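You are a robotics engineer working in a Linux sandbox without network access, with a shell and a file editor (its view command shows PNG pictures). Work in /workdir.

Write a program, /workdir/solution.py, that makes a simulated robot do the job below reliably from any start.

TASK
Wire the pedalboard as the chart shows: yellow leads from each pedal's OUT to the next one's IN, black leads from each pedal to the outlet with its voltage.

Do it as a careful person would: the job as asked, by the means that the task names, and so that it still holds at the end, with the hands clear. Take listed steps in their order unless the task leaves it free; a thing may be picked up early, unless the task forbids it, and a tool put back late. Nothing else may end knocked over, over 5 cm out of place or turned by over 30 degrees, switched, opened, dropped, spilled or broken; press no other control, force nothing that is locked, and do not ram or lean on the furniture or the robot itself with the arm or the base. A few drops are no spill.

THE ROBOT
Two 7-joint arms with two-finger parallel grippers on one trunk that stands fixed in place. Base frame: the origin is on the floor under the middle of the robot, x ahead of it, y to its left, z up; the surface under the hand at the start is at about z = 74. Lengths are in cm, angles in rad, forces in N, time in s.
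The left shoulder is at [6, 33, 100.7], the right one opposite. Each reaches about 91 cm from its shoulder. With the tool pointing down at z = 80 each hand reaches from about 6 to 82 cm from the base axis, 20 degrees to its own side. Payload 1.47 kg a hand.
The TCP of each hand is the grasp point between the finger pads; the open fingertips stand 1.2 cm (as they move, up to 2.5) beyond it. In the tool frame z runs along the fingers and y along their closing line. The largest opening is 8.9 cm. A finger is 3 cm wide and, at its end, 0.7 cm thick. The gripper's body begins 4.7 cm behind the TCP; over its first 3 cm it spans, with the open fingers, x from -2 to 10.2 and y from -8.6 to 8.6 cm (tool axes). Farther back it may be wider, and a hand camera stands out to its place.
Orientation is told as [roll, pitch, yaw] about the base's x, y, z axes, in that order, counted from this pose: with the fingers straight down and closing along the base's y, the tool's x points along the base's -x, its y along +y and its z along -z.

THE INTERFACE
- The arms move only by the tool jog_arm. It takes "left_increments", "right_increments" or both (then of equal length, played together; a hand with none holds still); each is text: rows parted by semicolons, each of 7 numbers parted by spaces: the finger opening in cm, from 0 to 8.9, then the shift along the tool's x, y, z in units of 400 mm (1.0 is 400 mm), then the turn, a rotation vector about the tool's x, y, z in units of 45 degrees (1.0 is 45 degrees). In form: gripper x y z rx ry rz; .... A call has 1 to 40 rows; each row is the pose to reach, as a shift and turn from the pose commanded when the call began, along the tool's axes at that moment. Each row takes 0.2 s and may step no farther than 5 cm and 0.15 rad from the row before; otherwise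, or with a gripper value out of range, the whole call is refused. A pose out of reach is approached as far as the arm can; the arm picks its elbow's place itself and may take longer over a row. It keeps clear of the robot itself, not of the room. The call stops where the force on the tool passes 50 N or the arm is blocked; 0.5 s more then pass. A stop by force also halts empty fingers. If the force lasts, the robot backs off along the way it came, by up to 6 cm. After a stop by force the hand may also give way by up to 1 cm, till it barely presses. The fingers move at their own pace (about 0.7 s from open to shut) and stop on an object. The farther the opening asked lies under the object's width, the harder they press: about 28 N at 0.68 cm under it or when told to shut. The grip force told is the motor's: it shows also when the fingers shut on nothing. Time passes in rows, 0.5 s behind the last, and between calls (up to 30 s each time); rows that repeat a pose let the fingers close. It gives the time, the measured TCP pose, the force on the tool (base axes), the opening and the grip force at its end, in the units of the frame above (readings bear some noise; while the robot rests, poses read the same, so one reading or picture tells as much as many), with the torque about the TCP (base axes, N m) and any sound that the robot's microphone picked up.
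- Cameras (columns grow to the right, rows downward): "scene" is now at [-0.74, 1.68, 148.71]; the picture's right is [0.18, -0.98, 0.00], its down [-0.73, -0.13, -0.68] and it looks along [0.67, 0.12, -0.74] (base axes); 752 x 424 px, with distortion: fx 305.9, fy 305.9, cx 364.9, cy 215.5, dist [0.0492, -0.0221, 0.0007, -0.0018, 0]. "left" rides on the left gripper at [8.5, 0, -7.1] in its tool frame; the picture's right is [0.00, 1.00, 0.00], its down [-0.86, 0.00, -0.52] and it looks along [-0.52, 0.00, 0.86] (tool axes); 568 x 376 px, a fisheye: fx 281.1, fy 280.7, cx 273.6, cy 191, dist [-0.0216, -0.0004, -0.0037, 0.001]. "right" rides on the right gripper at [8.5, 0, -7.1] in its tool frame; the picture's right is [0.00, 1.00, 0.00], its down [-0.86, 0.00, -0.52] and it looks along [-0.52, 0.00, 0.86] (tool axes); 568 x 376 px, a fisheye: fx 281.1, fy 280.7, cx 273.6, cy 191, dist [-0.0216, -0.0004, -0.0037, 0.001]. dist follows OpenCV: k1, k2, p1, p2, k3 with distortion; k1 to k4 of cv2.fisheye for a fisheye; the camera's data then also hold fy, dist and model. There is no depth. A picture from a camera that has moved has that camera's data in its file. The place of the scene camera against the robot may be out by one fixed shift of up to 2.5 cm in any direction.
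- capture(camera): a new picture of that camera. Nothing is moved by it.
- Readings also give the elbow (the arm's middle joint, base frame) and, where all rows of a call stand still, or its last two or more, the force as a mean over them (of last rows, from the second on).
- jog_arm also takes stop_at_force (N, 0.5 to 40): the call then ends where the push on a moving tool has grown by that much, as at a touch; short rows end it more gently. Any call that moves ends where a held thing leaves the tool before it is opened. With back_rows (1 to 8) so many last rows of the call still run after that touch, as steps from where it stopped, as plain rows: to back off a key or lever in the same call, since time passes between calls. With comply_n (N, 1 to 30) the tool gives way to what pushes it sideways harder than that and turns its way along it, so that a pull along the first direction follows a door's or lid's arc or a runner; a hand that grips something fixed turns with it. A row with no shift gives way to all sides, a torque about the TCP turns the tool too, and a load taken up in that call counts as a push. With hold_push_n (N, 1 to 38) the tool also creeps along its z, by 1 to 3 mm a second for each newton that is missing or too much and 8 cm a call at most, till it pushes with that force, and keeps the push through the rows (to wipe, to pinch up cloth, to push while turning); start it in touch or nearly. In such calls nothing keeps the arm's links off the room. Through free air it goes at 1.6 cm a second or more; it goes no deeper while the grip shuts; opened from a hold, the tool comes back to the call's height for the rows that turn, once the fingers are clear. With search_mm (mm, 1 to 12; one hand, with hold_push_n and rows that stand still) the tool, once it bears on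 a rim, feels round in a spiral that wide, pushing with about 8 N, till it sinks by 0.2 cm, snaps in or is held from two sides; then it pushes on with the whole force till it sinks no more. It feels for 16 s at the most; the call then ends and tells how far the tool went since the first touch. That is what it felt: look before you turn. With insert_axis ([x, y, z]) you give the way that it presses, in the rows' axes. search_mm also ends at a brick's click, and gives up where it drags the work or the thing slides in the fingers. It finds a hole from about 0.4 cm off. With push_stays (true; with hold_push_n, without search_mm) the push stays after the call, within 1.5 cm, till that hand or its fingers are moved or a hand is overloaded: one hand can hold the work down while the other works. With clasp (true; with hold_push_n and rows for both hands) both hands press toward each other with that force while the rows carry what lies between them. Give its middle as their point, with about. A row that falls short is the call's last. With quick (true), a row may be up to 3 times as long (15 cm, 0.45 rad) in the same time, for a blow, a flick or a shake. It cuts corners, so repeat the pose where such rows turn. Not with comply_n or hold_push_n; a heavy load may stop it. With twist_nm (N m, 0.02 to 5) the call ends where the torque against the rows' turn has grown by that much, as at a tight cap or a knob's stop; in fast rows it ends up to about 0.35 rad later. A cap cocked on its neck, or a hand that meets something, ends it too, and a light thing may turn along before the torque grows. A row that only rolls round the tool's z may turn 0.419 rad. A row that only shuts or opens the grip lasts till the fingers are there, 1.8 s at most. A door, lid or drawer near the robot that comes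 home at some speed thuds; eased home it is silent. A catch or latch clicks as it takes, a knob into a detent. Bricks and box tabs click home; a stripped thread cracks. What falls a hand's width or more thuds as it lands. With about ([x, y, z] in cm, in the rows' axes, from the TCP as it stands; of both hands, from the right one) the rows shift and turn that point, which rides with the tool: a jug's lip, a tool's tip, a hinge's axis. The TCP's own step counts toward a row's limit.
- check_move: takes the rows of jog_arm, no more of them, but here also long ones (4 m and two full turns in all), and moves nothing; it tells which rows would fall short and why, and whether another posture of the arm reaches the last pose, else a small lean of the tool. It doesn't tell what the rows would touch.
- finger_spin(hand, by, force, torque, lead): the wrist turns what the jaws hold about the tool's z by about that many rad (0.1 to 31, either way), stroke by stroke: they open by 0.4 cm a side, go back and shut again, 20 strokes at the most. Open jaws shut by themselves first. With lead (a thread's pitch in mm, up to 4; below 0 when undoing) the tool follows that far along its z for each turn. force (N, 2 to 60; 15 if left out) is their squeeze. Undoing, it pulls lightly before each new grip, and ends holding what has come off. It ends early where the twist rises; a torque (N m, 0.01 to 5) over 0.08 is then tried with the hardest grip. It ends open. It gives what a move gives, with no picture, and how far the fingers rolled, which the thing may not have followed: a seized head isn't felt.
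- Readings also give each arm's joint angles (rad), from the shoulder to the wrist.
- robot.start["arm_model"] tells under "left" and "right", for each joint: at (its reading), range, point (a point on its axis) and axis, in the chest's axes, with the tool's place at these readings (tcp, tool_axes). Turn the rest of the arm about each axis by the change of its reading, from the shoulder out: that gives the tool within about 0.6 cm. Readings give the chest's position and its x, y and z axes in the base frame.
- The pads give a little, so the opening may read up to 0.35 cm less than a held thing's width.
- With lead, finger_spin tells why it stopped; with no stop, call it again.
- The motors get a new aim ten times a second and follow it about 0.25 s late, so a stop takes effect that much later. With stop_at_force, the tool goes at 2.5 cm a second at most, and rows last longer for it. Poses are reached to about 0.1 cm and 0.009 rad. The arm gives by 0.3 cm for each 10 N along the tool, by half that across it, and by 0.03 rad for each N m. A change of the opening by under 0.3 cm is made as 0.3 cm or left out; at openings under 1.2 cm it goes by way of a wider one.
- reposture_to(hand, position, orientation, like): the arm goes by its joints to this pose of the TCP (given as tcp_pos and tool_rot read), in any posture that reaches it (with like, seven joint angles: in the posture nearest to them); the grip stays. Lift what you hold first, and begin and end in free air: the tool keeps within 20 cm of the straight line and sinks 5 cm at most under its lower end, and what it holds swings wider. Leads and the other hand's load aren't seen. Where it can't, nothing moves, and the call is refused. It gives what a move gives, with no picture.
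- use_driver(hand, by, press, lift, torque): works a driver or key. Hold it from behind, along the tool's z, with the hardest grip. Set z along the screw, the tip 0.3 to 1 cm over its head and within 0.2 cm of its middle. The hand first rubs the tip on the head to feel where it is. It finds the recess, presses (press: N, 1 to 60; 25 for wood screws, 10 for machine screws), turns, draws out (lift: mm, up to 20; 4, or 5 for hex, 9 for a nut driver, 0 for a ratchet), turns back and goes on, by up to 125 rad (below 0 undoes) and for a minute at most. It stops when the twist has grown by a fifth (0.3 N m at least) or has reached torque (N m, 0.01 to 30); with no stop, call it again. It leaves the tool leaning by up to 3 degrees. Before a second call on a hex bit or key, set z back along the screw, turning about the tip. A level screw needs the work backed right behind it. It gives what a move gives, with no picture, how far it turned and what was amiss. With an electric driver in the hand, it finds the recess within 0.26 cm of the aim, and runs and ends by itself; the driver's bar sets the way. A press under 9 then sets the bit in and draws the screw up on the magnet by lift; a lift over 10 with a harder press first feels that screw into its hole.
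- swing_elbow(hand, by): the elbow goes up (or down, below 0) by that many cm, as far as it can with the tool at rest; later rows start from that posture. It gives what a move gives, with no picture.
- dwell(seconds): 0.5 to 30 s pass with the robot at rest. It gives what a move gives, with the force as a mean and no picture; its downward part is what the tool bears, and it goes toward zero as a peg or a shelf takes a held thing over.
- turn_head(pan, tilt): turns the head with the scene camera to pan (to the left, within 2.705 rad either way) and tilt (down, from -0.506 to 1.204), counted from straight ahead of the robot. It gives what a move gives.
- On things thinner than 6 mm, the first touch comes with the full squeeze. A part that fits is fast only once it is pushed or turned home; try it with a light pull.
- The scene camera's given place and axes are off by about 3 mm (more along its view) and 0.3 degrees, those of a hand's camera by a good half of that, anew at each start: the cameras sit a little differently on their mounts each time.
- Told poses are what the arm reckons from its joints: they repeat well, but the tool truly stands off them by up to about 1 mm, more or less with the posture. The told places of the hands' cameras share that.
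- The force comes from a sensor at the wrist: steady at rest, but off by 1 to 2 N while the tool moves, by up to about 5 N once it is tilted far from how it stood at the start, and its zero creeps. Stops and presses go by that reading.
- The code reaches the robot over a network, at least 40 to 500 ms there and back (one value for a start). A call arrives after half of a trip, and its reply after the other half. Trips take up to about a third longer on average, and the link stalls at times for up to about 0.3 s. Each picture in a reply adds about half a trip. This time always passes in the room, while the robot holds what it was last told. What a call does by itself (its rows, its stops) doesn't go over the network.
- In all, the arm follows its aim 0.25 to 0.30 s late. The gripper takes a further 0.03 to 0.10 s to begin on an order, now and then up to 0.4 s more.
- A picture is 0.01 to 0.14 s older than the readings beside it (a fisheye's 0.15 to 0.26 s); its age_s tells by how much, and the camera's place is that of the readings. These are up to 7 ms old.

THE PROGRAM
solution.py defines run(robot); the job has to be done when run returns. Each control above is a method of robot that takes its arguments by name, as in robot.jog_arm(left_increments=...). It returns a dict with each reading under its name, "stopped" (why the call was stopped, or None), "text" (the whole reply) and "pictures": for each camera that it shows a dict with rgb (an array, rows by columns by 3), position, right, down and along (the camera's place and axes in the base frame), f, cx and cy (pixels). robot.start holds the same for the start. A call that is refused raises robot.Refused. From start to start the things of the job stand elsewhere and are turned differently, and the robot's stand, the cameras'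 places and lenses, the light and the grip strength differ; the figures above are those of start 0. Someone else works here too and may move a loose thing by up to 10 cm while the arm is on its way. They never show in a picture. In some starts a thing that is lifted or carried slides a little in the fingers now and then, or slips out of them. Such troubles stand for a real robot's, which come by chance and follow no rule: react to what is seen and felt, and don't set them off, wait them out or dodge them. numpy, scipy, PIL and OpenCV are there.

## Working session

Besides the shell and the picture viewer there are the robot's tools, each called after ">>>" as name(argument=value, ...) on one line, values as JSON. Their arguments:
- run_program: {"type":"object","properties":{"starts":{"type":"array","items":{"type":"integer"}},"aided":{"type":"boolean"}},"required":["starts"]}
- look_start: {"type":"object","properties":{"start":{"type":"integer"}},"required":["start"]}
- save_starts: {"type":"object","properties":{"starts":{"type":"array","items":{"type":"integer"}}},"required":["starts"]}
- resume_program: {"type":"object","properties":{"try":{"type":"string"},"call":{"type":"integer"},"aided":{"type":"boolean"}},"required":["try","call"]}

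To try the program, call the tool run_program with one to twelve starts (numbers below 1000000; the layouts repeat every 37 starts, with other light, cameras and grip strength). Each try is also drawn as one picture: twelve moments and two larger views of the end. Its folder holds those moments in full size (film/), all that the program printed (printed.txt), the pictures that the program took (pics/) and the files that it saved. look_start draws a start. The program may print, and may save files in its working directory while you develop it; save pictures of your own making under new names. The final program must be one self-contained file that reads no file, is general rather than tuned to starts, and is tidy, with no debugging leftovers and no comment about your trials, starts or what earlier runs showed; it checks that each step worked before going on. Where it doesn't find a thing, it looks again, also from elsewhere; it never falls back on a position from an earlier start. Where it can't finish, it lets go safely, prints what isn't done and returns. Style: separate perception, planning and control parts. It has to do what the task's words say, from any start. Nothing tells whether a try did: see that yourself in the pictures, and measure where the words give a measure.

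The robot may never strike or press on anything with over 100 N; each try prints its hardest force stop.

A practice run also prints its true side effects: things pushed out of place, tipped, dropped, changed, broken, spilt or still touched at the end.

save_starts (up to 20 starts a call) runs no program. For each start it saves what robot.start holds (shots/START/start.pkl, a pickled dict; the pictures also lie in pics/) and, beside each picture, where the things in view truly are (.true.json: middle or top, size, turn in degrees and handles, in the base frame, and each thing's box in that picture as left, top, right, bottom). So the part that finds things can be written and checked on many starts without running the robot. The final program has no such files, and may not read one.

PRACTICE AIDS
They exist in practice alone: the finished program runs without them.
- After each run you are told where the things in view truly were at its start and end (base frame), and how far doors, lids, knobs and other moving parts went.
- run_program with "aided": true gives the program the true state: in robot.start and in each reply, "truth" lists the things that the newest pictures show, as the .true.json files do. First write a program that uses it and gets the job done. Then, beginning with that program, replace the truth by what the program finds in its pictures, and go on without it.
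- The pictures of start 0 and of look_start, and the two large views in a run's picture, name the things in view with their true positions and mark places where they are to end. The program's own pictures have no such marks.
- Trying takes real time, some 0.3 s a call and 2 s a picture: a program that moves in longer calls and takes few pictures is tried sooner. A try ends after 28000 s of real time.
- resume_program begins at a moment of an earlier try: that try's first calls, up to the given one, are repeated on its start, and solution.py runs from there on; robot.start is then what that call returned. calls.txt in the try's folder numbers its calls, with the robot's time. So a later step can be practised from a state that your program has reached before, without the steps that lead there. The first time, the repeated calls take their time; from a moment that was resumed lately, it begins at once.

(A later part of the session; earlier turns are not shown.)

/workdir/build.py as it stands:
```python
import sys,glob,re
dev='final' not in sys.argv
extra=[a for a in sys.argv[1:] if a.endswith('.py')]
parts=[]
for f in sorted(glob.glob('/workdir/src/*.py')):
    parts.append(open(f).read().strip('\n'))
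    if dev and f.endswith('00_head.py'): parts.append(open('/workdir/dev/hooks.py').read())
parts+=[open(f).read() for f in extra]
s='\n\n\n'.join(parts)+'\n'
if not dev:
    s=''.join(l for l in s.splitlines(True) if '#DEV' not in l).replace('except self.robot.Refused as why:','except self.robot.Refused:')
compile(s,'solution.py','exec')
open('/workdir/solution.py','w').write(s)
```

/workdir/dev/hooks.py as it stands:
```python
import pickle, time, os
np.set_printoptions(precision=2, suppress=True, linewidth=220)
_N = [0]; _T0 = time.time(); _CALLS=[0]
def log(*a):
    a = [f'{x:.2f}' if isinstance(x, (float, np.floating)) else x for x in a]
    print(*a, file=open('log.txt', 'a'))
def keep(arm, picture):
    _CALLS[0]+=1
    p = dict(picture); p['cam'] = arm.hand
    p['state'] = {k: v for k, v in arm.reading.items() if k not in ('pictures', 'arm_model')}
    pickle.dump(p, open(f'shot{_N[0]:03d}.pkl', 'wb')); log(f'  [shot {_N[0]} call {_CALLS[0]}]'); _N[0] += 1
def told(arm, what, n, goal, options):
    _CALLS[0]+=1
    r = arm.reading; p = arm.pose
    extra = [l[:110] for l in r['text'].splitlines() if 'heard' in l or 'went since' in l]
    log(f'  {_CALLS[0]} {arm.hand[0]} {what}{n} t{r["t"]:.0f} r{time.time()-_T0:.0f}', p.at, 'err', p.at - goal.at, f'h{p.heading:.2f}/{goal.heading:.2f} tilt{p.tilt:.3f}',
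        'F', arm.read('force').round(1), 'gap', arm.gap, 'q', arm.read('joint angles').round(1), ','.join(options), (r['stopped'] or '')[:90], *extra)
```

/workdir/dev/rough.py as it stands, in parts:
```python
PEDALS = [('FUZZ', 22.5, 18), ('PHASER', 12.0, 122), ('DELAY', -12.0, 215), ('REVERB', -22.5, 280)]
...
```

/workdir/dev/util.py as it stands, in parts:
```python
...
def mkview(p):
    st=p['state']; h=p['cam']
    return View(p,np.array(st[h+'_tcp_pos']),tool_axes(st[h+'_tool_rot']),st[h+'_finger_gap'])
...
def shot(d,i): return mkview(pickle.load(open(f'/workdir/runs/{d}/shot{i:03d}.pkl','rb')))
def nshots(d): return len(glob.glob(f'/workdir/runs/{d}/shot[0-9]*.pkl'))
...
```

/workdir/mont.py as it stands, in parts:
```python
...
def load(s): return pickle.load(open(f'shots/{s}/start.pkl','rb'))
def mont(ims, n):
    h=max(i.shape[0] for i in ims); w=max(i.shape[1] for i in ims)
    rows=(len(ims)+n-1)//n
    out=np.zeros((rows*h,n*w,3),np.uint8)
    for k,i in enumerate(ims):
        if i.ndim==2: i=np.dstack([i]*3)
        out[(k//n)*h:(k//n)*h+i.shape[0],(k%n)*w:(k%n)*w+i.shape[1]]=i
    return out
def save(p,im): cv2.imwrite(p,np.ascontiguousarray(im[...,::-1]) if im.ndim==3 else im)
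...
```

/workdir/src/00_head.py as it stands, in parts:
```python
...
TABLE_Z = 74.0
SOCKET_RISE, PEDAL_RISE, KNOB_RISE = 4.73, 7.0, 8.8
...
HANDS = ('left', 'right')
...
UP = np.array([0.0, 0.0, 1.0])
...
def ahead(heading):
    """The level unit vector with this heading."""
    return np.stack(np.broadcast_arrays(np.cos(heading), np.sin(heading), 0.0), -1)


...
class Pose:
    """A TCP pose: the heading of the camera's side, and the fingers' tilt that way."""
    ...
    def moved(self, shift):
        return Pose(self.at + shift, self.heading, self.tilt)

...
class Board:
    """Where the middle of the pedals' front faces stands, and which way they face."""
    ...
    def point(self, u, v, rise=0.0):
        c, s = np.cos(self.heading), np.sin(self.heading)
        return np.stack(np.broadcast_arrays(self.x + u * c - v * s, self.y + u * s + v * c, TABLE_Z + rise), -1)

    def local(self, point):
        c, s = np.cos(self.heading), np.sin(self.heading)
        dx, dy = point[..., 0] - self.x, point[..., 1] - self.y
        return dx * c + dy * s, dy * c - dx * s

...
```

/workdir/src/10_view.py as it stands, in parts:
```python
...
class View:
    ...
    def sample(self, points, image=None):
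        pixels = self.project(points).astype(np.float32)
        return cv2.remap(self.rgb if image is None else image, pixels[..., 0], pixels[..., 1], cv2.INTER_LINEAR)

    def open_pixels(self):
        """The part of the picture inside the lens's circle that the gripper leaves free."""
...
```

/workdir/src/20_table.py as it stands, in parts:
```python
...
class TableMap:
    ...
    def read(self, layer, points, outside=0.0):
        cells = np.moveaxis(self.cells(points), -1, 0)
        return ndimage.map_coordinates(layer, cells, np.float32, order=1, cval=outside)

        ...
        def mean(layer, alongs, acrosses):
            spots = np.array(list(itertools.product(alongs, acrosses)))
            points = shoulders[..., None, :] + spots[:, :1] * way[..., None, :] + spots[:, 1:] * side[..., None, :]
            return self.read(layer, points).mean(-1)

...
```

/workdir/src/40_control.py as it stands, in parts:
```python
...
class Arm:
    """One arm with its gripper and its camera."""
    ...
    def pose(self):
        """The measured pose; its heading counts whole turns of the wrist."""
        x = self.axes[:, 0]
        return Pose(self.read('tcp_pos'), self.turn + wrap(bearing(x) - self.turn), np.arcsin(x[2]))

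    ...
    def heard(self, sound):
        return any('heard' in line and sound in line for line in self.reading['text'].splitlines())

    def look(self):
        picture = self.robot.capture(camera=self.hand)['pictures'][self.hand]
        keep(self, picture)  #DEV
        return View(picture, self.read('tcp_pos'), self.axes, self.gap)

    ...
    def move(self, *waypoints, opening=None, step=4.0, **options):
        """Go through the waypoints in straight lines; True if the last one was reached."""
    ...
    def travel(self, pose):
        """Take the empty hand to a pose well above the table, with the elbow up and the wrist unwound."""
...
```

```bash
cd /workdir; cat > dev/e9.py <<'E'
def nudge(arm,shift,turn=(0,0,0),n=3,**kw):
    A=arm.axes
    row=' '.join(f'{x:.6f}' for x in (arm.opening,*(A.T@shift/40),*(A.T@np.array(turn)/(np.pi/4))))
    arm.reading=arm.robot.jog_arm(**{arm.hand+'_increments':'; '.join([row]*n)},**kw)
def run(robot):
    arms=[Arm(robot,h) for h in HANDS]
    arm=min(arms,key=lambda a:a.gap); arm.opening=0.0; arm.turn=0.0
    oth=max(arms,key=lambda a:a.gap)
    b=Board(54.3,12.9,-0.004)
    spot=Pose(b.point(4.5,-3,7+2.5),0.0,0.0)
    oth.travel(spot.moved(10*UP))
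    oth.move(spot.moved(0.5*UP),opening=0.0)
    for k in range(9):
        F=oth.read('force')
        nudge(oth,(-0.25*UP if F[2]<30 else 0)+(np.array([(F[0]-0.35*F[2])/40,F[1]/40,0]) if F[2]>3 else 0))
        log('PRESS',oth.pose.at,oth.read('force'),f'{oth.pose.tilt:.3f}',oth.gap)
    p0=arm.pose; way=ahead(p0.heading); side=ahead(p0.heading+np.pi/2)
    F0,T0=arm.read('force'),arm.read('torque')
    F=np.zeros(3)
    def step(d):
        nonlocal F
        nudge(arm,d*way+0.6*(side*(F@side)/40+UP*F[2]/33),-side*(p0.tilt-arm.pose.tilt))
        r=arm.reading; F=arm.read('force')-F0; T=arm.read('torque')-T0
        depth=(arm.pose.at-p0.at)@way
        lever=(way*(2.2+min(3,max(3.65-depth,0)+1.0))-2.0*UP)/100
        log('STEP at',arm.pose.at-p0.at,'F',F,'T',T,'couple',T-np.cross(lever,F),'tilt',f'{arm.pose.tilt:.3f} h {arm.pose.heading:.3f}',arm.gap,'other',r[oth.hand+'_force'],r[oth.hand+'_tcp_pos'],[l for l in r['text'].splitlines() if 'heard' in l])
    for d in [0.6,0.5,0.4,0.4]+[0.3]*16:
        if F[0]<-36: break
        step(d)
        if arm.heard('snap'): arm.look()
    arm.look()
    for d in [-0.35]*18: step(d)
    arm.look()
E
python build.py dev/e9.py
```

```text
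(no output)
```

>>> resume_program(try="012_start26", call=31)

```text
start 26: the program ran to its end; ended at 115 s after 52 calls; force stops 0; side effects: pb board is still touched; pb patch0 b is still touched; picture: runs/015_start26/film.png
truly, at the start (base frame, cm): patch lead middle [41.3, 21.3, 74.3]; patch plug middle [34.8, 28.4, 74.7], turned 11.0 degrees; patch plug middle [38.3, 30.4, 74.7], turned -6.0 degrees; patch lead middle [35.7, 5.5, 74.3]; patch plug middle [32.9, 14.6, 74.7], turned -13.0 degrees; patch plug middle [36.8, 15.0, 74.7], turned -73.0 degrees; patch lead middle [36.7, -10.4, 74.3]; patch plug middle [35.8, -0.9, 74.8], turned -55.0 degrees; patch plug middle [39.7, -1.3, 74.7], turned -19.0 degrees; power lead middle [47.2, 50.6, 74.3]; power plug middle [37.3, 48.6, 74.6], turned 72.0 degrees; power plug middle [37.3, 52.6, 74.6], turned -26.0 degrees; power lead middle [56.2, 38.3, 74.3]; power plug middle [46.2, 39.2, 74.6], turned 56.0 degrees; power plug middle [47.3, 43.1, 74.6], turned -48.0 degrees; power lead middle [53.2, -14.7, 74.2]
truly, at the end (base frame, cm): patch lead middle [38.8, 29.2, 75.7]; patch plug middle [39.6, 40.5, 74.7], turned 165.0 degrees; patch plug middle [50.2, 28.4, 78.1], turned 88.0 degrees; patch lead middle [35.7, 5.5, 74.3]; patch plug middle [32.9, 14.6, 74.7], turned -13.0 degrees; patch plug middle [36.8, 15.0, 74.7], turned -73.0 degrees; patch lead middle [36.7, -10.4, 74.3]; patch plug middle [35.8, -0.9, 74.8], turned -55.0 degrees; patch plug middle [39.7, -1.3, 74.7], turned -19.0 degrees; power lead middle [47.2, 50.6, 74.3]; power plug middle [37.3, 48.6, 74.6], turned 72.0 degrees; power plug middle [37.3, 52.6, 74.6], turned -26.0 degrees; power lead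 middle [56.2, 38.3, 74.3]; power plug middle [46.2, 39.2, 74.6], turned 56.0 degrees; power plug middle [47.3, 43.1, 74.6], turned -48.0 degrees; power lead middle [53.2, -14.7, 74.2]
```

```bash
cd /workdir; cat runs/015_start26/log.txt | cut -c1-230
```

```text
  1 r travel0 t55 r7 [58.79 10.06 93.38] err [ 0.    0.18 -0.12] h-0.00/0.00 tilt-0.002 F [-0.2 -0.1  0.3] gap 8.88 q [ 0.7  0.9  0.   0.9 -0.   1.4  0.7]  
  2 r jog3 t56 r10 [58.83  9.79 84.13] err [ 0.04 -0.09  0.13] h-0.00/0.00 tilt0.005 F [0.  0.4 0.2] gap 0.00 q [ 0.7  0.9  0.   1.1 -0.   1.1  0.7]  
PRESS [58.79  9.79 83.88] [0.4 0.  0.6] 0.005 0.00
PRESS [58.83  9.81 83.59] [-0.1  0.2  0.5] 0.005 0.00
PRESS [58.81  9.81 83.35] [ 0.1 -0.2  0.4] 0.005 0.00
PRESS [58.84  9.83 83.32] [-0.9 -0.8  4.4] 0.005 0.00
PRESS [58.85  9.83 83.32] [-0.1 -0.6  6.7] 0.002 0.00
PRESS [58.85  9.82 83.32] [ 0.2 -1.   8.9] 0.004 0.00
PRESS [58.85  9.82 83.32] [-1.5 -1.2 12.5] 0.004 0.00
PRESS [58.84  9.81 83.33] [ 1.4 -0.9 13.7] 0.009 0.00
PRESS [58.83  9.81 83.33] [ 1.9 -1.2 16.7] 0.011 0.00
STEP at [ 0.56 -0.04  0.07] F [ 0.  -0.1 -0.1] T [0.01 0.   0.  ] couple [ 0.01 -0.01  0.01] tilt 0.101 h -0.000 1.41 other [1.9, -1.1, 16.8] [58.83, 9.81, 83.33] []
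STEP at [ 1.05 -0.07  0.07] F [-0.1 -1.5 -0.5] T [-0.06  0.05 -0.08] couple [-0.03  0.02 -0.  ] tilt 0.101 h -0.004 1.41 other [2.1, -1.0, 16.7] [58.83, 9.81, 83.33] []
STEP at [ 1.44 -0.1   0.04] F [ 0.3 -0.6 -1. ] T [-0.07  0.09 -0.05] couple [-0.06  0.04 -0.02] tilt 0.107 h -0.004 1.41 other [2.0, -0.9, 16.8] [58.83, 9.81, 83.33] []
STEP at [ 1.76 -0.09  0.06] F [-2.9 -0.5  1.1] T [-0.01  0.03 -0.04] couple [-0.    0.03 -0.01] tilt 0.098 h -0.004 1.41 other [2.1, -1.1, 16.7] [58.83, 9.81, 83.33] []
STEP at [ 1.91 -0.09  0.06] F [-6.9  0.1  2.7] T [-0.03  0.05 -0.01] couple [-0.03  0.05 -0.02] tilt 0.100 h -0.004 1.41 other [2.5, -0.7, 15.9] [58.83, 9.81, 83.33] []
STEP at [ 2.28 -0.1   0.04] F [-5.5 -0.1  2.1] T [0.01 0.02 0.  ] couple [0.01 0.01 0.  ] tilt 0.100 h -0.004 1.41 other [2.1, -1.1, 16.6] [58.83, 9.81, 83.33] []
STEP at [ 2.45 -0.11  0.08] F [-7.  -0.7  1.2] T [-0.03  0.09 -0.04] couple [-0.02  0.   -0.01] tilt 0.096 h -0.006 1.41 other [2.5, -0.7, 16.1] [58.83, 9.81, 83.33] []
STEP at [ 2.53 -0.08  0.05] F [-12.    0.1   3.1] T [-0.01  0.14  0.  ] couple [-0.01  0.03 -0.  ] tilt 0.101 h -0.004 1.41 other [2.6, -0.8, 16.2] [58.83, 9.81, 83.33] []
STEP at [ 2.58 -0.07  0.06] F [-15.3  -0.2   3.8] T [-0.06  0.16 -0.03] couple [-0.06  0.02 -0.02] tilt 0.098 h -0.006 1.41 other [2.7, -0.7, 16.2] [58.83, 9.8, 83.33] []
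STEP at [ 2.67 -0.1   0.05] F [-20.1   0.1   5.6] T [-0.02  0.16  0.  ] couple [-0.02 -0.01 -0.  ] tilt 0.094 h -0.004 1.41 other [3.0, -0.5, 16.0] [58.83, 9.8, 83.33] []
STEP at [ 2.75 -0.07  0.  ] F [-23.5   0.3   4.8] T [-0.03  0.4  -0.01] couple [-0.04  0.13 -0.02] tilt 0.089 h -0.006 1.41 other [3.0, -0.6, 15.9] [58.83, 9.8, 83.34] []
STEP at [ 2.92 -0.09 -0.02] F [-23.3  -0.4   3.5] T [-0.07  0.65 -0.02] couple [-0.06  0.32 -0.  ] tilt 0.094 h -0.004 1.41 other [2.9, -0.5, 15.9] [58.83, 9.8, 83.33] []
STEP at [ 3.26 -0.09 -0.04] F [-22.6  -0.3   1.8] T [-0.05  0.64 -0.01] couple [-0.04  0.25  0.  ] tilt 0.096 h -0.004 1.41 other [2.8, -0.4, 16.1] [58.83, 9.8, 83.33] []
STEP at [ 3.56 -0.09 -0.05] F [-22.3  -0.6   0.1] T [-0.02  0.75  0.01] couple [-0.01  0.31  0.03] tilt 0.101 h -0.006 1.41 other [2.8, -0.6, 16.1] [58.83, 9.8, 83.33] []
STEP at [ 3.81 -0.07 -0.07] F [-22.2   0.3   0.3] T [-0.03  0.64 -0.01] couple [-0.04  0.21 -0.02] tilt 0.105 h -0.006 1.36 other [3.2, -0.7, 15.9] [58.85, 9.8, 83.34] ['heard: snap']
  [shot 0 call 3]
STEP at [ 4.09 -0.09 -0.04] F [-24.1  -0.4   1. ] T [-0.01  0.52 -0.05] couple [-0.    0.07 -0.04] tilt 0.099 h 0.001 1.36 other [3.3, -0.4, 15.7] [58.87, 9.79, 83.34] []
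STEP at [ 4.36 -0.06 -0.05] F [-23.9   1.2   1.1] T [-0.02  0.62 -0.07] couple [-0.04  0.18 -0.11] tilt 0.100 h -0.004 1.41 other [3.3, -0.6, 15.6] [58.89, 9.78, 83.34] []
STEP at [ 4.72  0.01 -0.04] F [-22.1   0.6  -1.2] T [ 0.    0.53 -0.17] couple [-0.01  0.05 -0.19] tilt 0.101 h -0.007 1.41 other [3.4, -0.7, 15.7] [58.9, 9.76, 83.34] []
STEP at [ 5.    0.05 -0.04] F [-23.8   1.   -0.5] T [-0.02  0.51 -0.2 ] couple [-0.04  0.02 -0.23] tilt 0.103 h -0.007 1.41 other [3.6, -0.6, 15.8] [58.91, 9.75, 83.34] []
STEP at [ 5.24  0.04 -0.07] F [-23.1   1.4  -0.7] T [-0.04  0.57 -0.22] couple [-0.07  0.09 -0.27] tilt 0.101 h -0.007 1.41 other [3.9, -0.7, 15.5] [58.93, 9.73, 83.35] []
  [shot 1 call 4]
STEP at [ 5.24  0.04 -0.08] F [-16.6   1.   -4. ] T [-0.05  0.6  -0.23] couple [-0.07  0.14 -0.26] tilt 0.105 h -0.007 1.41 other [3.7, -0.9, 15.7] [58.93, 9.73, 83.35] []
STEP at [ 5.23  0.03 -0.09] F [-8.6  1.  -6.6] T [-0.03  0.45 -0.25] couple [-0.05  0.07 -0.28] tilt 0.110 h -0.007 1.41 other [3.3, -1.1, 15.8] [58.93, 9.74, 83.34] []
STEP at [ 5.23  0.03 -0.09] F [-3.8  0.9 -5.9] T [-0.02  0.39 -0.28] couple [-0.04  0.13 -0.31] tilt 0.110 h -0.006 1.41 other [3.0, -1.2, 16.4] [58.93, 9.74, 83.34] []
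STEP at [ 5.23  0.04 -0.08] F [ -1.1   2.3 -10.5] T [ 0.01  0.38 -0.29] couple [-0.04  0.02 -0.36] tilt 0.107 h -0.006 1.41 other [2.7, -1.3, 16.3] [58.93, 9.74, 83.34] []
STEP at [ 5.22  0.04 -0.07] F [  5.7   2.4 -11. ] T [ 0.02  0.28 -0.11] couple [-0.03  0.04 -0.19] tilt 0.112 h -0.005 1.41 other [2.7, -1.6, 16.6] [58.94, 9.74, 83.34] []
STEP at [ 5.22  0.04 -0.07] F [ 11.    1.3 -10.9] T [ 0.01  0.16 -0.3 ] couple [-0.02  0.03 -0.34] tilt 0.112 h -0.005 1.41 other [2.3, -1.6, 16.8] [58.94, 9.74, 83.34] []
STEP at [ 5.03  0.04 -0.04] F [12.4  0.3 -8.9] T [-0.02 -0.02 -0.09] couple [-0.03 -0.06 -0.1 ] tilt 0.108 h -0.004 1.41 other [-0.2, -2.8, 17.5] [58.83, 9.73, 83.32] []
STEP at [ 4.87  0.02 -0.05] F [15.3  0.  -7.2] T [-0.02 -0.01 -0.06] couple [-0.02  0.07 -0.06] tilt 0.112 h -0.002 1.36 other [-1.6, -3.4, 17.8] [58.78, 9.74, 83.33] []
STEP at [ 4.73  0.02 -0.03] F [18.5  0.8 -7.7] T [ 0.   -0.22 -0.08] couple [-0.02 -0.1  -0.11] tilt 0.105 h -0.004 1.36 other [-3.0, -3.8, 18.5] [58.7, 9.74, 83.31] []
STEP at [ 4.48  0.01 -0.01] F [18.9  0.7 -6.3] T [-0.01 -0.16 -0.05] couple [-0.02  0.02 -0.07] tilt 0.107 h -0.004 1.36 other [-3.9, -4.4, 18.9] [58.65, 9.75, 83.31] []
STEP at [ 4.15  0.   -0.01] F [18.9  0.9 -4.6] T [-0.01 -0.17 -0.03] couple [-0.03  0.06 -0.06] tilt 0.105 h -0.004 1.36 other [-4.3, -4.7, 18.8] [58.65, 9.75, 83.32] []
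STEP at [3.94 0.   0.  ] F [20.4 -0.1 -4.4] T [-0.04 -0.34 -0.03] couple [-0.04 -0.07 -0.03] tilt 0.101 h -0.004 1.36 other [-4.7, -5.1, 18.9] [58.6, 9.75, 83.31] []
STEP at [ 3.6  -0.03  0.01] F [19.3  0.7 -2.4] T [-0.02 -0.34  0.01] couple [-0.03 -0.03 -0.01] tilt 0.101 h -0.003 1.36 other [-4.8, -5.0, 18.9] [58.58, 9.78, 83.32] []
STEP at [ 2.5  -0.03  0.01] F [1.  0.8 7.2] T [ 0.   -0.33  0.03] couple [-0.02  0.   -0.  ] tilt 0.091 h -0.002 1.36 other [-3.6, -4.3, 18.2] [58.57, 9.78, 83.33] ['heard: pop']
STEP at [ 2.06 -0.06 -0.03] F [1.8 1.  4.9] T [-0.03 -0.24  0.02] couple [-0.05  0.03 -0.03] tilt 0.096 h 0.000 1.36 other [-3.8, -4.7, 18.4] [58.57, 9.78, 83.33] []
STEP at [ 1.09  0.1  -0.64] F [0.  0.6 0.1] T [-0.07  0.01 -0.01] couple [-0.08  0.02 -0.04] tilt 0.073 h -0.002 1.36 other [-4.1, -4.6, 18.4] [58.57, 9.78, 83.33] []
STEP at [ 0.66  0.14 -0.69] F [ 0.2  0.3 -0.1] T [-0.03  0.04 -0.01] couple [-0.04  0.04 -0.03] tilt 0.103 h -0.002 1.36 other [-3.9, -4.4, 18.4] [58.57, 9.78, 83.33] []
STEP at [ 0.32  0.11 -0.65] F [0.4 0.  0. ] T [0.   0.06 0.  ] couple [0.   0.07 0.  ] tilt 0.103 h -0.002 1.36 other [-4.1, -4.6, 18.4] [58.57, 9.78, 83.33] []
  [shot 2 call 5]
```

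```bash
cd /workdir; cat dev/rough.py | head -40; cat > dev/fit.py <<'E'
PEDAL_HALF, PEDAL_DEPTH, BOARD_RISE = 4.6, 11.8, 3.0
def case_colours(rgb):
    """For each pedal, where the picture has the colour of its case."""
    hue, saturation, value = cv2.split(cv2.cvtColor(rgb / 255, cv2.COLOR_RGB2HSV))
    return [((abs((hue - pedal[3] + 180) % 360 - 180) < spread) & (saturation > least) & (value > 0.12)).astype(np.float32)
            for pedal, spread, least in zip(PEDALS, (12, 30, 18, 25), (0.62, 0.35, 0.62, 0.35))]

def outline(board, camera, middle):
    """Short pieces of the pedal's outline as seen from there: u, v, rise and the outward direction."""
    u, v = board.local(camera)
    pieces = []
    for across in np.linspace(-3.6, 3.6, 5):
        pieces.append((0.0, middle + across, PEDAL_RISE if u > 0 else BOARD_RISE, -1, 0))
        pieces.append((PEDAL_DEPTH, middle + across, PEDAL_RISE, 1, 0))
    for side in (-1, 1):
        if side * (v - middle) < PEDAL_HALF:
            pieces += [(depth, middle + side * PEDAL_HALF, PEDAL_RISE, 0, side) for depth in (0.9, 1.6, 2.3, 6.0, 7.5, 9.0, 10.5)]
    return np.array(pieces)

def fit_board(view, board, dbg=False):
    free, cases = view.open_pixels(), case_colours(cv2.GaussianBlur(view.rgb,(0,0),0.7))
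    for radius in (2.5, 0.8):
        steps = np.arange(-radius - 0.5, radius + 0.5, 0.02)
        found = []
        for case, pedal in zip(cases, PEDALS):
            for u, v, rise, du, dv in outline(board, view.position, pedal[2]):
                out, along = np.meshgrid(steps, np.linspace(-0.3, 0.3, 5) * (1 + 1.5*abs(du)))
                strip = board.point(u + du * out + dv * along, v + dv * out + du * along, rise)
                seen = view.sample(strip, free).min(0) > 0.99
                drop = -ndimage.gaussian_filter1d(view.sample(strip, case).mean(0), 7, order=1) * 7*2.507
                drop *= ndimage.minimum_filter1d(seen, 25) & (abs(steps) < radius)
                if drop.max() > 0.6:
                    s=steps[drop.argmax()]
                    found.append((u,v,du,dv,s,pedal[2]))
        if len(found)<6: return None
        u,v,du,dv,s,pv=np.array(found).T
        A=np.c_[du,dv,(dv*u-du*v)]
        fit=least_squares(lambda q:np.r_[A@q-s,q[2]*1.0],[0,0,0],loss='cauchy',f_scale=0.1,x_scale=[1,1,.05])
        q=fit.x
        board=Board(*board.point(q[0],q[1])[:2],board.heading+q[2])
    res=fit.fun[:-1]; good=abs(res)<0.25
    if dbg: return board,np.array(found),res
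    if min((good&(du!=0)).sum(),(good&(dv!=0)).sum())<3: return None
    return board
E
cat > dev/t_fit.py <<'E'
from dev.util import *
import re
exec(open('dev/fit.py').read())
for d,lim in (('012_start0',9),('012_start1',22),('012_start13',30),('012_start26',8)):
    L=open(f'runs/{d}/log.txt').read()
    B={h:Board(*map(float,re.findall(r'\((-?[\d.e-]+)\)',s))) for h,s in re.findall(r'BOARD (\w+) (.*)',L)[:2]}
    for i in range(lim):
        p=pickle.load(open(f'runs/{d}/shot{i:03d}.pkl','rb')); v=mkview(p); b=B[p['cam']]
        t=time.time(); f=fit_board(v,b); t=time.time()-t
        cu,cv_=b.local(v.position)
        s=f'{d} {i} {p["cam"][0]} cam {cu:.1f} {cv_:.1f} {v.position[2]-74:.1f} gap {v.gap:.1f} '
        if f:
            at=np.clip(cv_,-22,22); e=b.local(f.point(0,at)); s+=f'du {e[0]:.2f} dv {e[1]-at:.2f} dh {f.heading-b.heading:.3f} t {t:.2f}'
        print(s)
E
python -m dev.t_fit
```

```text
PEDALS = [('FUZZ', 22.5, 18), ('PHASER', 12.0, 122), ('DELAY', -12.0, 215), ('REVERB', -22.5, 280)]
def top_view(view, z, x0, x1, y0, y1, s):
    xs=x0+np.arange(int((x1-x0)*s))/s; ys=y0+np.arange(int((y1-y0)*s))/s
    P=np.stack(np.broadcast_arrays(xs[:,None],ys[None,:],float(z)),-1)
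    uv=view.project(P).astype(np.float32)
    return cv2.remap(view.rgb,uv[...,0],uv[...,1],cv2.INTER_LINEAR)
def rough_board(views):
    s=2; x0,x1,y0,y1=35,105,-50,70
    maps=np.zeros((4,(x1-x0)*s,(y1-y0)*s),np.float32)
    for v in views:
        hsv=cv2.cvtColor(top_view(v,81,x0,x1,y0,y1,s).astype(np.float32)/255,cv2.COLOR_RGB2HSV)
        for k,(_,_,hue) in enumerate(PEDALS):
            dh=np.abs((hsv[...,0]-hue+180)%360-180)
            sat=(0.62,0.35,0.62,0.35)[k]; tol=(12,30,18,25)[k]
            maps[k]=np.maximum(maps[k],(dh<tol)&(hsv[...,1]>sat)&(hsv[...,2]>0.12))
    best=(-1,)
    H,W=maps.shape[1:]
    for yaw in np.radians(np.arange(-30,31,1.5)):
        c,sn=np.cos(yaw),np.sin(yaw)
        tot=np.zeros((H,W),np.float32)
        for k,(_,v,_) in enumerate(PEDALS):
            m=cv2.blur(maps[k],(9*s+1,12*s+1))
            dx,dy=(5.5*c-v*sn)*s,(5.5*sn+v*c)*s
            tot+=cv2.warpAffine(m,np.float32([[1,0,-dy],[0,1,-dx]]),(W,H))
        tot=cv2.GaussianBlur(tot,(0,0),1.5)
        i,j=np.unravel_index(tot.argmax(),tot.shape)
        if tot[i,j]>best[0]: best=(float(tot[i,j]),x0+i/s,y0+j/s,float(yaw))
    return best
012_start0 0 l cam -15.1 16.7 36.5 gap 8.9 du -0.03 dv -0.15 dh 0.015 t 0.11
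012_start0 1 r cam -14.8 -28.4 36.5 gap 8.9 du 0.18 dv 0.23 dh -0.010 t 0.12
012_start0 2 r cam -10.9 -14.9 20.3 gap 8.9 
012_start0 3 l cam -10.9 15.1 20.4 gap 8.9 
012_start0 4 l cam -15.3 17.2 35.1 gap 8.9 
012_start0 5 l cam -18.3 22.4 17.4 gap 2.8 
012_start0 6 l cam -18.2 22.2 10.6 gap 1.4 
012_start0 7 l cam -0.2 15.1 18.3 gap 1.4 
012_start0 8 l cam -14.3 18.2 35.0 gap 8.9 
012_start1 0 l cam -7.0 26.6 36.5 gap 8.9 du -0.04 dv 0.13 dh -0.002 t 0.13
012_start1 1 r cam -5.9 -18.6 36.6 gap 8.9 du -0.06 dv 0.16 dh -0.000 t 0.14
012_start1 2 r cam -9.9 -15.3 20.3 gap 8.9 du 0.24 dv -0.25 dh 0.002 t 0.11
012_start1 3 l cam -10.5 15.1 20.3 gap 8.9 du 0.21 dv 0.00 dh -0.010 t 0.11
012_start1 4 l cam -15.3 17.1 35.0 gap 8.9 
012_start1 5 l cam -19.4 19.8 17.4 gap 2.8 
012_start1 6 l cam -19.5 19.5 10.7 gap 1.4 
012_start1 7 l cam -0.3 15.1 18.5 gap 1.4 du 0.12 dv 0.04 dh -0.000 t 0.09
012_start1 8 l cam -14.1 18.2 35.1 gap 8.9 
012_start1 9 l cam -19.0 32.8 17.4 gap 2.8 
012_start1 10 l cam -18.8 32.5 10.6 gap 1.4 
012_start1 11 l cam -0.1 19.1 18.4 gap 1.3 du 0.10 dv 0.04 dh 0.003 t 0.10
012_start1 12 l cam -15.2 -0.0 35.0 gap 8.9 du 0.26 dv -0.34 dh 0.009 t 0.09
012_start1 13 l cam -23.4 9.2 17.4 gap 2.8 
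012_start1 14 l cam -23.3 8.8 10.6 gap 1.4 
012_start1 15 l cam -0.1 -8.8 18.5 gap 1.4 
012_start1 16 r cam -14.2 -12.0 35.0 gap 8.9 du 0.20 dv -0.24 dh 0.003 t 0.12
012_start1 17 l cam -21.7 8.0 17.5 gap 2.8 
012_start1 18 l cam -21.6 7.4 10.6 gap 1.4 
012_start1 19 l cam -0.3 8.7 18.5 gap 1.4 du 0.19 dv -0.03 dh -0.004 t 0.15
012_start1 20 r cam -15.2 -17.3 35.0 gap 8.9 
012_start1 21 r cam -17.7 -10.4 17.4 gap 2.8 
012_start13 0 l cam -14.1 26.7 36.6 gap 8.9 du 0.32 dv 0.04 dh 0.008 t 0.11
012_start13 1 r cam -12.9 -18.3 36.5 gap 8.9 du 0.09 dv -0.21 dh -0.003 t 0.11
012_start13 2 r cam -10.9 -14.8 20.3 gap 8.9 du 0.18 dv 0.07 dh 0.001 t 0.14
012_start13 3 l cam -10.8 15.0 20.3 gap 8.9 du 0.35 dv -0.04 dh -0.001 t 0.11
012_start13 4 l cam -15.2 17.2 35.1 gap 8.9 
012_start13 5 l cam -16.7 22.4 17.4 gap 2.8 du 0.36 dv -0.11 dh -0.003 t 0.10
012_start13 6 l cam -16.7 22.0 10.6 gap 1.4 
012_start13 7 l cam -0.1 15.1 18.5 gap 1.4 du 0.28 dv -0.02 dh 0.000 t 0.12
012_start13 8 l cam -14.2 18.1 35.0 gap 8.9 
012_start13 9 l cam -16.4 32.2 17.4 gap 2.8 
012_start13 10 l cam -16.4 31.8 10.6 gap 1.4 
012_start13 11 l cam 0.0 19.2 18.4 gap 1.4 du 0.24 dv -0.06 dh 0.006 t 0.10
012_start13 12 l cam -15.3 -0.1 35.0 gap 8.9 du 0.55 dv -0.15 dh -0.005 t 0.11
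012_start13 13 r cam -11.4 7.3 17.6 gap 2.8 
012_start13 14 r cam -11.5 6.7 10.6 gap 1.4 
012_start13 15 r cam -0.3 -8.8 18.4 gap 1.4 
012_start13 16 r cam -14.1 -11.7 35.0 gap 8.9 du -0.09 dv 0.01 dh -0.010 t 0.11
012_start13 17 l cam -16.2 9.5 17.5 gap 2.8 
012_start13 18 l cam -15.7 9.2 10.5 gap 1.4 
012_start13 19 l cam -0.1 8.8 18.5 gap 1.4 du 0.24 dv 0.09 dh -0.012 t 0.11
012_start13 20 r cam -15.2 -17.2 35.0 gap 8.9 
012_start13 21 r cam -11.6 -9.1 17.4 gap 2.8 du 0.43 dv -0.34 dh 0.023 t 0.11
012_start13 22 r cam -11.0 -9.6 10.6 gap 1.4 
012_start13 23 r cam -0.3 -19.2 18.4 gap 1.4 du -0.20 dv -0.01 dh -0.031 t 0.10
012_start13 24 r cam -14.3 -22.2 35.0 gap 8.8 
012_start13 25 r cam -7.3 -1.9 17.5 gap 2.9 
012_start13 26 r cam -7.1 -2.7 10.6 gap 1.4 
012_start13 27 r cam -0.2 -15.2 18.3 gap 1.4 du 0.04 dv -0.06 dh -0.007 t 0.10
012_start13 28 l cam -10.2 28.9 35.0 gap 8.9 du 1.58 dv -0.25 dh -0.003 t 0.09
012_start13 29 l cam -19.2 32.2 17.5 gap 2.8 
012_start26 0 l cam 1.3 16.8 36.5 gap 8.9 du -0.09 dv -0.14 dh 0.005 t 0.10
012_start26 1 r cam 1.2 -27.8 36.5 gap 8.9 du -0.13 dv 0.35 dh 0.006 t 0.10
012_start26 2 r cam -10.4 -15.2 20.2 gap 8.9 
012_start26 3 l cam -10.2 14.6 20.4 gap 8.9 du 0.11 dv -0.04 dh -0.011 t 0.10
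012_start26 4 l cam -15.3 17.1 35.0 gap 8.9 
012_start26 5 l cam -19.1 22.6 17.4 gap 2.8 du -0.28 dv -0.05 dh -0.016 t 0.11
012_start26 6 l cam -19.4 22.0 10.7 gap 1.4 
012_start26 7 l cam 0.0 14.9 18.4 gap 1.4 du 0.09 dv 0.01 dh -0.002 t 0.12
```

```bash
cd /workdir; python - <<'E'
from dev.util import *
exec(open('dev/fit.py').read())
ims=[]
for d,i in (('012_start0',7),('012_start1',15),('012_start13',23),('012_start0',4),('012_start13',20),('012_start13',28)):
    v=shot(d,i); im=v.rgb.astype(np.uint8).copy()
    for c in case_colours(cv2.GaussianBlur(v.rgb,(0,0),0.7)):
        cs,_=cv2.findContours(c.astype(np.uint8),cv2.RETR_LIST,cv2.CHAIN_APPROX_NONE); cv2.drawContours(im,cs,-1,(255,255,0),1)
    ims.append(im)
save('v/a.png',mont(ims,3))
E
```

```text
(no output)
```

View /workdir/v/a.png

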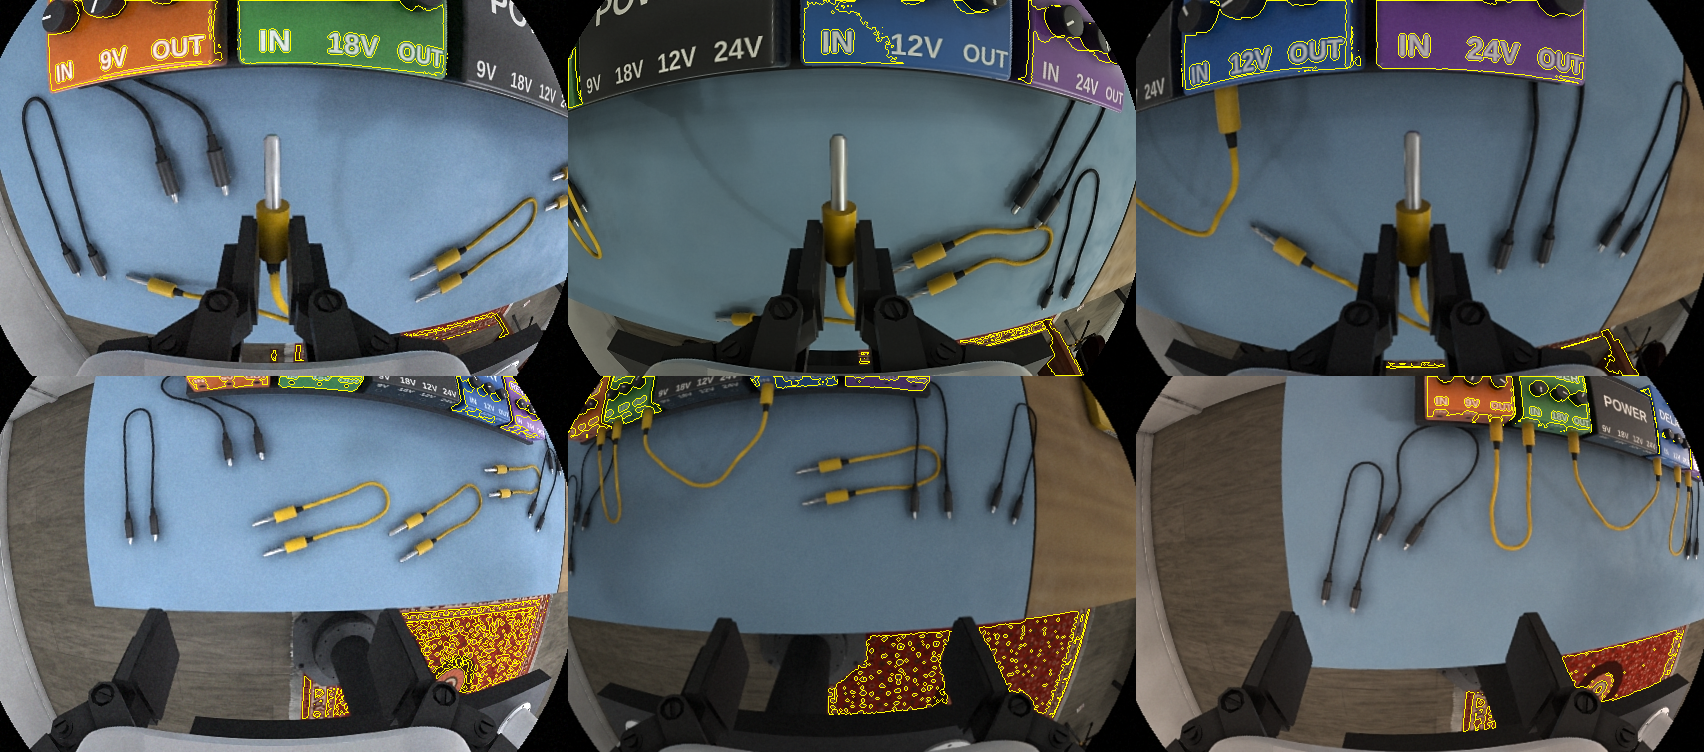

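```bash
cd /workdir; cat > dev/fit.py <<'E'
PEDAL_HALF, PEDAL_DEPTH, BOARD_RISE = 4.6, 11.8, 3.0
ROUND=0.25
def outline(board, camera, middle):
    """Short pieces of a pedal's outline as seen from there: u, v, rise and the outward direction."""
    u, v = board.local(camera)
    pieces = []
    for across in (-3.2, -1.6, 0.0, 1.6, 3.2):
        pieces.append((0.0, middle + across, PEDAL_RISE if u > 0 else BOARD_RISE, -1, 0))
        pieces.append((PEDAL_DEPTH, middle + across, PEDAL_RISE, 1, 0))
    for side in (-1, 1):
        if side * (v - middle) < PEDAL_HALF:
            pieces += [(depth, middle + side * PEDAL_HALF, PEDAL_RISE, 0, side) for depth in (1.0, 1.8, 7.0, 8.5, 10.0)]
    return pieces

def find_edges(view, board, radius):
    steps = np.arange(-radius - 0.6, radius + 0.6, 0.02)
    out, along = np.meshgrid(steps, np.linspace(-0.6, 0.6, 9))
    free, edges = (view.rgb.max(-1) > 0).astype(np.float32), []
    free=np.ones(view.rgb.shape[:2],np.float32)
    for _, _, middle, hue in PEDALS:
        colour = view.rgb @ np.float32(np.cos(np.radians(hue - np.array([0, 120, 240]))) / 1.5)
        for u, v, rise, du, dv in outline(board, view.position, middle):
            strip = board.point(u + du * out + dv * along, v + dv * out + du * along, rise)
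            profile = np.percentile(view.sample(strip, colour), 65, axis=0)
            inside = ndimage.uniform_filter1d(profile, 25, origin=12)
            beyond = ndimage.maximum_filter1d(profile, 25, origin=-12)
            drop = -ndimage.gaussian_filter1d(profile, 5, order=1) * 12.5
            drop *= ndimage.minimum_filter1d(view.sample(strip, free).min(0) > 0.99, 41) & (abs(steps) < radius)
            k = drop.argmax()
            if drop[k] > max(6, 0.3 * inside[k]) and inside[k]>8:
                edges.append((u, v, du, dv, steps[k],rise))
    return np.array(edges).reshape(-1,6)

def fit_board(view, board, dbg=False):
    for radius in (2.5, 0.7):
        E=find_edges(view,board,radius)
        if len(E)<5: return None
        u,v,du,dv,s,rise=E.T
        cu,cv_=board.local(view.position)
        phi=np.arctan2(abs(du*(u-cu)+dv*(v-cv_)),view.position[2]-TABLE_Z-rise)
        s=s+ROUND*(1+np.tan(phi)-1/np.cos(phi))*(rise>5)
        A=np.c_[du,dv,(dv*u-du*v)]
        w=np.cos(phi)**2
        fit=least_squares(lambda q:np.r_[(A@q-s)*w,q[2]*1.0],[0,0,0],loss='cauchy',f_scale=0.07,x_scale=[1,1,.05])
        q=fit.x
        board=Board(*board.point(q[0],q[1])[:2],board.heading+q[2])
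    res=A@q-s; good=abs(res*w)<0.2
    if dbg: return board,E,res,phi
    if min((good&(du!=0)).sum()-1,(good&(dv!=0)).sum())<2: return None
    return board
E
cat > dev/t_fit.py <<'E'
from dev.util import *
import re
exec(open('dev/fit.py').read())
R=[]
for d,lim in (('012_start0',9),('012_start1',24),('012_start13',30),('012_start26',8)):
    L=open(f'runs/{d}/log.txt').read()
    B={h:Board(*map(float,re.findall(r'\((-?[\d.e-]+)\)',s))) for h,s in re.findall(r'BOARD (\w+) (.*)',L)[:2]}
    for i in range(lim):
        p=pickle.load(open(f'runs/{d}/shot{i:03d}.pkl','rb')); v=mkview(p); b=B[p['cam']]
        cu,cv_=b.local(v.position)
        if not(i<2 or (cu>-3 and v.gap<2)): continue
        t=time.time(); f=fit_board(v,b); t=time.time()-t
        s=f'{d} {i} {p["cam"][0]} cam {cu:.1f} {cv_:.1f} {v.position[2]-74:.1f} gap {v.gap:.1f} '
        if f:
            at=np.clip(cv_,-22,22); e=b.local(f.point(0,at)); s+=f'du {e[0]:.2f} dv {e[1]-at:.2f} dh {f.heading-b.heading:.3f} t {t:.2f}'
            _,E,res,phi=fit_board(v,b,True); s+=f' n {len(E)} mad {np.median(abs(res)):.3f}'
            if i>=2: R+= [(*e,r,ph) for e,r,ph in zip(E,res,phi)]
        print(s)
R=np.array(R)
for name,m in (('front top',(R[:,2]==-1)&(R[:,5]>5)),('front bottom',(R[:,2]==-1)&(R[:,5]<5)),('side',R[:,3]!=0)):
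    for lo,hi in ((0,.25),(.25,.5),(.5,.8),(.8,1.6)):
        k=m&(R[:,7]>=lo)&(R[:,7]<hi)
        if k.any(): print(name,lo,k.sum(),np.percentile(R[k,6],[10,50,90]))
E
python -m dev.t_fit
```

```text
012_start0 0 l cam -15.1 16.7 36.5 gap 8.9 du -0.05 dv 0.15 dh 0.011 t 0.12 n 28 mad 0.017
012_start0 1 r cam -14.8 -28.4 36.5 gap 8.9 du 0.22 dv 0.12 dh -0.001 t 0.11 n 42 mad 0.031
012_start0 7 l cam -0.2 15.1 18.3 gap 1.4 du -0.11 dv -0.04 dh 0.000 t 0.12 n 16 mad 0.004
012_start1 0 l cam -7.0 26.6 36.5 gap 8.9 du 0.19 dv -0.14 dh -0.002 t 0.12 n 42 mad 0.022
012_start1 1 r cam -5.9 -18.6 36.6 gap 8.9 du 0.15 dv 0.07 dh -0.000 t 0.12 n 58 mad 0.024
012_start1 7 l cam -0.3 15.1 18.5 gap 1.4 du 0.07 dv 0.03 dh -0.001 t 0.11 n 16 mad 0.000
012_start1 11 l cam -0.1 19.1 18.4 gap 1.3 du 0.06 dv -0.04 dh -0.000 t 0.12 n 16 mad 0.000
012_start1 15 l cam -0.1 -8.8 18.5 gap 1.4 du 0.06 dv 0.09 dh -0.001 t 0.12 n 17 mad 0.018
012_start1 19 l cam -0.3 8.7 18.5 gap 1.4 du 0.16 dv -0.06 dh -0.001 t 0.12 n 17 mad 0.020
012_start1 23 r cam -0.1 -19.3 18.4 gap 1.4 du 0.08 dv 0.06 dh -0.004 t 0.12 n 16 mad 0.003
012_start13 0 l cam -14.1 26.7 36.6 gap 8.9 du 0.17 dv -0.09 dh -0.001 t 0.12 n 41 mad 0.020
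012_start13 1 r cam -12.9 -18.3 36.5 gap 8.9 du 0.10 dv -0.01 dh -0.001 t 0.12 n 55 mad 0.026
012_start13 7 l cam -0.1 15.1 18.5 gap 1.4 du 0.20 dv 0.05 dh 0.003 t 0.12 n 16 mad 0.015
012_start13 11 l cam 0.0 19.2 18.4 gap 1.4 du 0.17 dv -0.17 dh 0.003 t 0.12 n 16 mad 0.008
012_start13 15 r cam -0.3 -8.8 18.4 gap 1.4 du 0.14 dv -0.05 dh -0.003 t 0.12 n 17 mad 0.020
012_start13 19 l cam -0.1 8.8 18.5 gap 1.4 du 0.19 dv -0.08 dh -0.008 t 0.12 n 16 mad 0.015
012_start13 23 r cam -0.3 -19.2 18.4 gap 1.4 du -0.30 dv -0.05 dh -0.009 t 0.12 n 16 mad 0.000
012_start13 27 r cam -0.2 -15.2 18.3 gap 1.4 du -0.06 dv -0.17 dh -0.007 t 0.12 n 16 mad 0.010
012_start26 0 l cam 1.3 16.8 36.5 gap 8.9 du 0.07 dv 0.03 dh 0.002 t 0.12 n 48 mad 0.013
012_start26 1 r cam 1.2 -27.8 36.5 gap 8.9 du -0.07 dv 0.25 dh 0.001 t 0.12 n 42 mad 0.020
012_start26 7 l cam 0.0 14.9 18.4 gap 1.4 du 0.02 dv 0.00 dh -0.000 t 0.12 n 16 mad 0.007
front bottom 0 137 [-0.02 -0.    0.02]
side 0 26 [-0.04 -0.01  0.  ]
side 0.5 28 [-0.29 -0.18  0.02]
side 0.8 20 [-0.3  -0.08  0.19]
```

```bash
cd /workdir; cat > dev/t_fit2.py <<'E'
from dev.util import *
import re
exec(open('dev/fit.py').read())
R=[];n=0
for d in ('012_start0','012_start1','012_start13','012_start26'):
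    L=open(f'runs/{d}/log.txt').read()
    B={h:Board(*map(float,re.findall(r'\((-?[\d.e-]+)\)',s))) for h,s in re.findall(r'BOARD (\w+) (.*)',L)[:2]}
    for i in range(nshots(d)):
        p=pickle.load(open(f'runs/{d}/shot{i:03d}.pkl','rb')); st=p['state']
        if not (1<st[p['cam']+'_finger_gap']<1.6 and 17<p['position'][2]-74<20): continue
        v=mkview(p); b=B[p['cam']]
        f=fit_board(v,b)
        if not f: print(d,i,'none'); continue
        E=find_edges(v,f,0.7); cu,cv_=f.local(v.position)
        for u,vv,du,dv,s,rise in E:
            if dv: R.append((n,vv,dv,s,(vv-cv_)/(v.position[2]-81)))
        n+=1
R=np.array(R); print(n,len(R))
# s*dv = shift_n + dv*dhalf + tan*dz + centre_k
mid=R[:,1]-R[:,2]*4.6
A=np.c_[np.eye(n)[R[:,0].astype(int)],R[:,2],R[:,4],np.sign(mid)*(abs(mid)>15)]
y=R[:,3]*R[:,2]
f=least_squares(lambda q:A@q-y,np.zeros(A.shape[1]),loss='cauchy',f_scale=0.05)
print('dhalf, -dz(lower => negative), outer',f.x[-3:],np.percentile(abs(f.fun),[50,80,95]))
for lo in np.arange(0,1.6,0.15):
    k=(abs(R[:,4])>=lo)&(abs(R[:,4])<lo+.15)
    if k.any(): print(round(lo,2),k.sum(),np.percentile((-f.fun*R[:,2])[k],[10,50,90]))
E
python -m dev.t_fit2
```

```text
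012_start0 22 none
012_start0 63 none
012_start0 108 none
012_start0 146 none
012_start0 209 none
012_start1 50 none
012_start1 56 none
012_start1 60 none
012_start13 49 none
012_start13 74 none
012_start13 87 none
012_start13 96 none
012_start26 101 none
012_start26 116 none
012_start26 136 none
012_start26 143 none
012_start26 147 none
012_start26 151 none
012_start26 158 none
012_start26 162 none
012_start26 174 none
012_start26 178 none
012_start26 189 none
012_start26 213 none
012_start26 224 none
012_start26 262 none
012_start26 283 none
41 175
dhalf, -dz(lower => negative), outer [ 0.2  -0.39  0.33] [0.03 0.15 0.35]
0.0 31 [-0.01 -0.    0.02]
0.15 1 [0.23 0.23 0.23]
0.3 21 [-0.04  0.01  0.04]
0.45 8 [-0.13  0.01  0.02]
0.6 35 [-0.25 -0.02  0.05]
0.75 4 [-0.69 -0.32 -0.28]
0.9 20 [-0.3  -0.02  0.09]
1.05 12 [-0.3  -0.01  0.01]
1.2 22 [-0.08  0.01  0.1 ]
1.35 11 [-0.16  0.02  0.17]
1.5 10 [-0.28  0.    0.09]
```

```bash
cd /workdir; python - <<'E'
from dev.util import *
import re
exec(open('dev/fit.py').read())
ims=[]
for d,i in (('012_start1',7),('012_start1',11),('012_start1',19),('012_start1',15),('012_start1',23),('012_start13',11),('012_start13',27)):
    L=open(f'runs/{d}/log.txt').read()
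    B={h:Board(*map(float,re.findall(r'\((-?[\d.e-]+)\)',s))) for h,s in re.findall(r'BOARD (\w+) (.*)',L)[:2]}
    p=pickle.load(open(f'runs/{d}/shot{i:03d}.pkl','rb')); v=mkview(p); b=B[p['cam']]
    cu,c=b.local(v.position); c0=17 if c>0 else -17
    u,vv=np.meshgrid(np.arange(3,-1,-0.025),np.arange(c0+17,c0-17,-0.025),indexing='ij')
    im=v.sample(b.point(u,vv,7.0)).clip(0,255).astype(np.uint8).copy()
    X=lambda q:int(round((c0+17-q)*40))
    for _,_,m,_ in PEDALS:
        for s in (-4.6,4.6): cv2.line(im,(X(m+s),60),(X(m+s),140),(255,255,0))
        for s in (-3.2,0,3.2): cv2.line(im,(X(m+s),110),(X(m+s),140),(255,0,0))
    cv2.circle(im,(X(c),150),4,(255,255,255),-1)
    E=find_edges(v,b,0.7)
    for uu,v_,du,dv,s,r in E: cv2.circle(im,(X(v_+dv*s),int((3-uu-du*s)*40)),2,(0,255,255),-1)
    print([(round(e[1],1),round(e[4],2)) for e in E if e[3]])
    ims.append(im)
save('v/a.png',np.vstack(ims))
E
```

```text
[(np.float64(27.0), np.float64(-0.08)), (np.float64(27.0), np.float64(-0.08)), (np.float64(7.4), np.float64(0.02)), (np.float64(7.4), np.float64(0.02)), (np.float64(16.6), np.float64(0.02)), (np.float64(16.6), np.float64(0.02))]
[(np.float64(17.8), np.float64(0.02)), (np.float64(17.8), np.float64(0.02)), (np.float64(27.0), np.float64(0.02)), (np.float64(27.0), np.float64(0.02)), (np.float64(7.4), np.float64(-0.02)), (np.float64(7.4), np.float64(-0.02))]
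[(np.float64(7.4), np.float64(0.06)), (np.float64(7.4), np.float64(0.06)), (np.float64(16.6), np.float64(-0.04)), (np.float64(16.6), np.float64(-0.02))]
[(np.float64(-16.6), np.float64(-0.1)), (np.float64(-16.6), np.float64(-0.1)), (np.float64(-7.4), np.float64(0.12)), (np.float64(-7.4), np.float64(0.12)), (np.float64(-27.0), np.float64(0.02)), (np.float64(-27.0), np.float64(-0.02))]
[(np.float64(-7.4), np.float64(-0.02)), (np.float64(-7.4), np.float64(-0.02)), (np.float64(-27.0), np.float64(0.02)), (np.float64(-27.0), np.float64(0.02)), (np.float64(-17.8), np.float64(0.04)), (np.float64(-17.8), np.float64(0.04))]
[(np.float64(17.8), np.float64(0.14)), (np.float64(17.8), np.float64(0.14)), (np.float64(27.0), np.float64(0.02)), (np.float64(27.0), np.float64(0.02)), (np.float64(7.4), np.float64(0.14)), (np.float64(7.4), np.float64(0.14))]
[(np.float64(-16.6), np.float64(0.14)), (np.float64(-16.6), np.float64(0.14)), (np.float64(-7.4), np.float64(0.0)), (np.float64(-7.4), np.float64(-0.02)), (np.float64(-27.0), np.float64(0.1)), (np.float64(-27.0), np.float64(0.08))]
```

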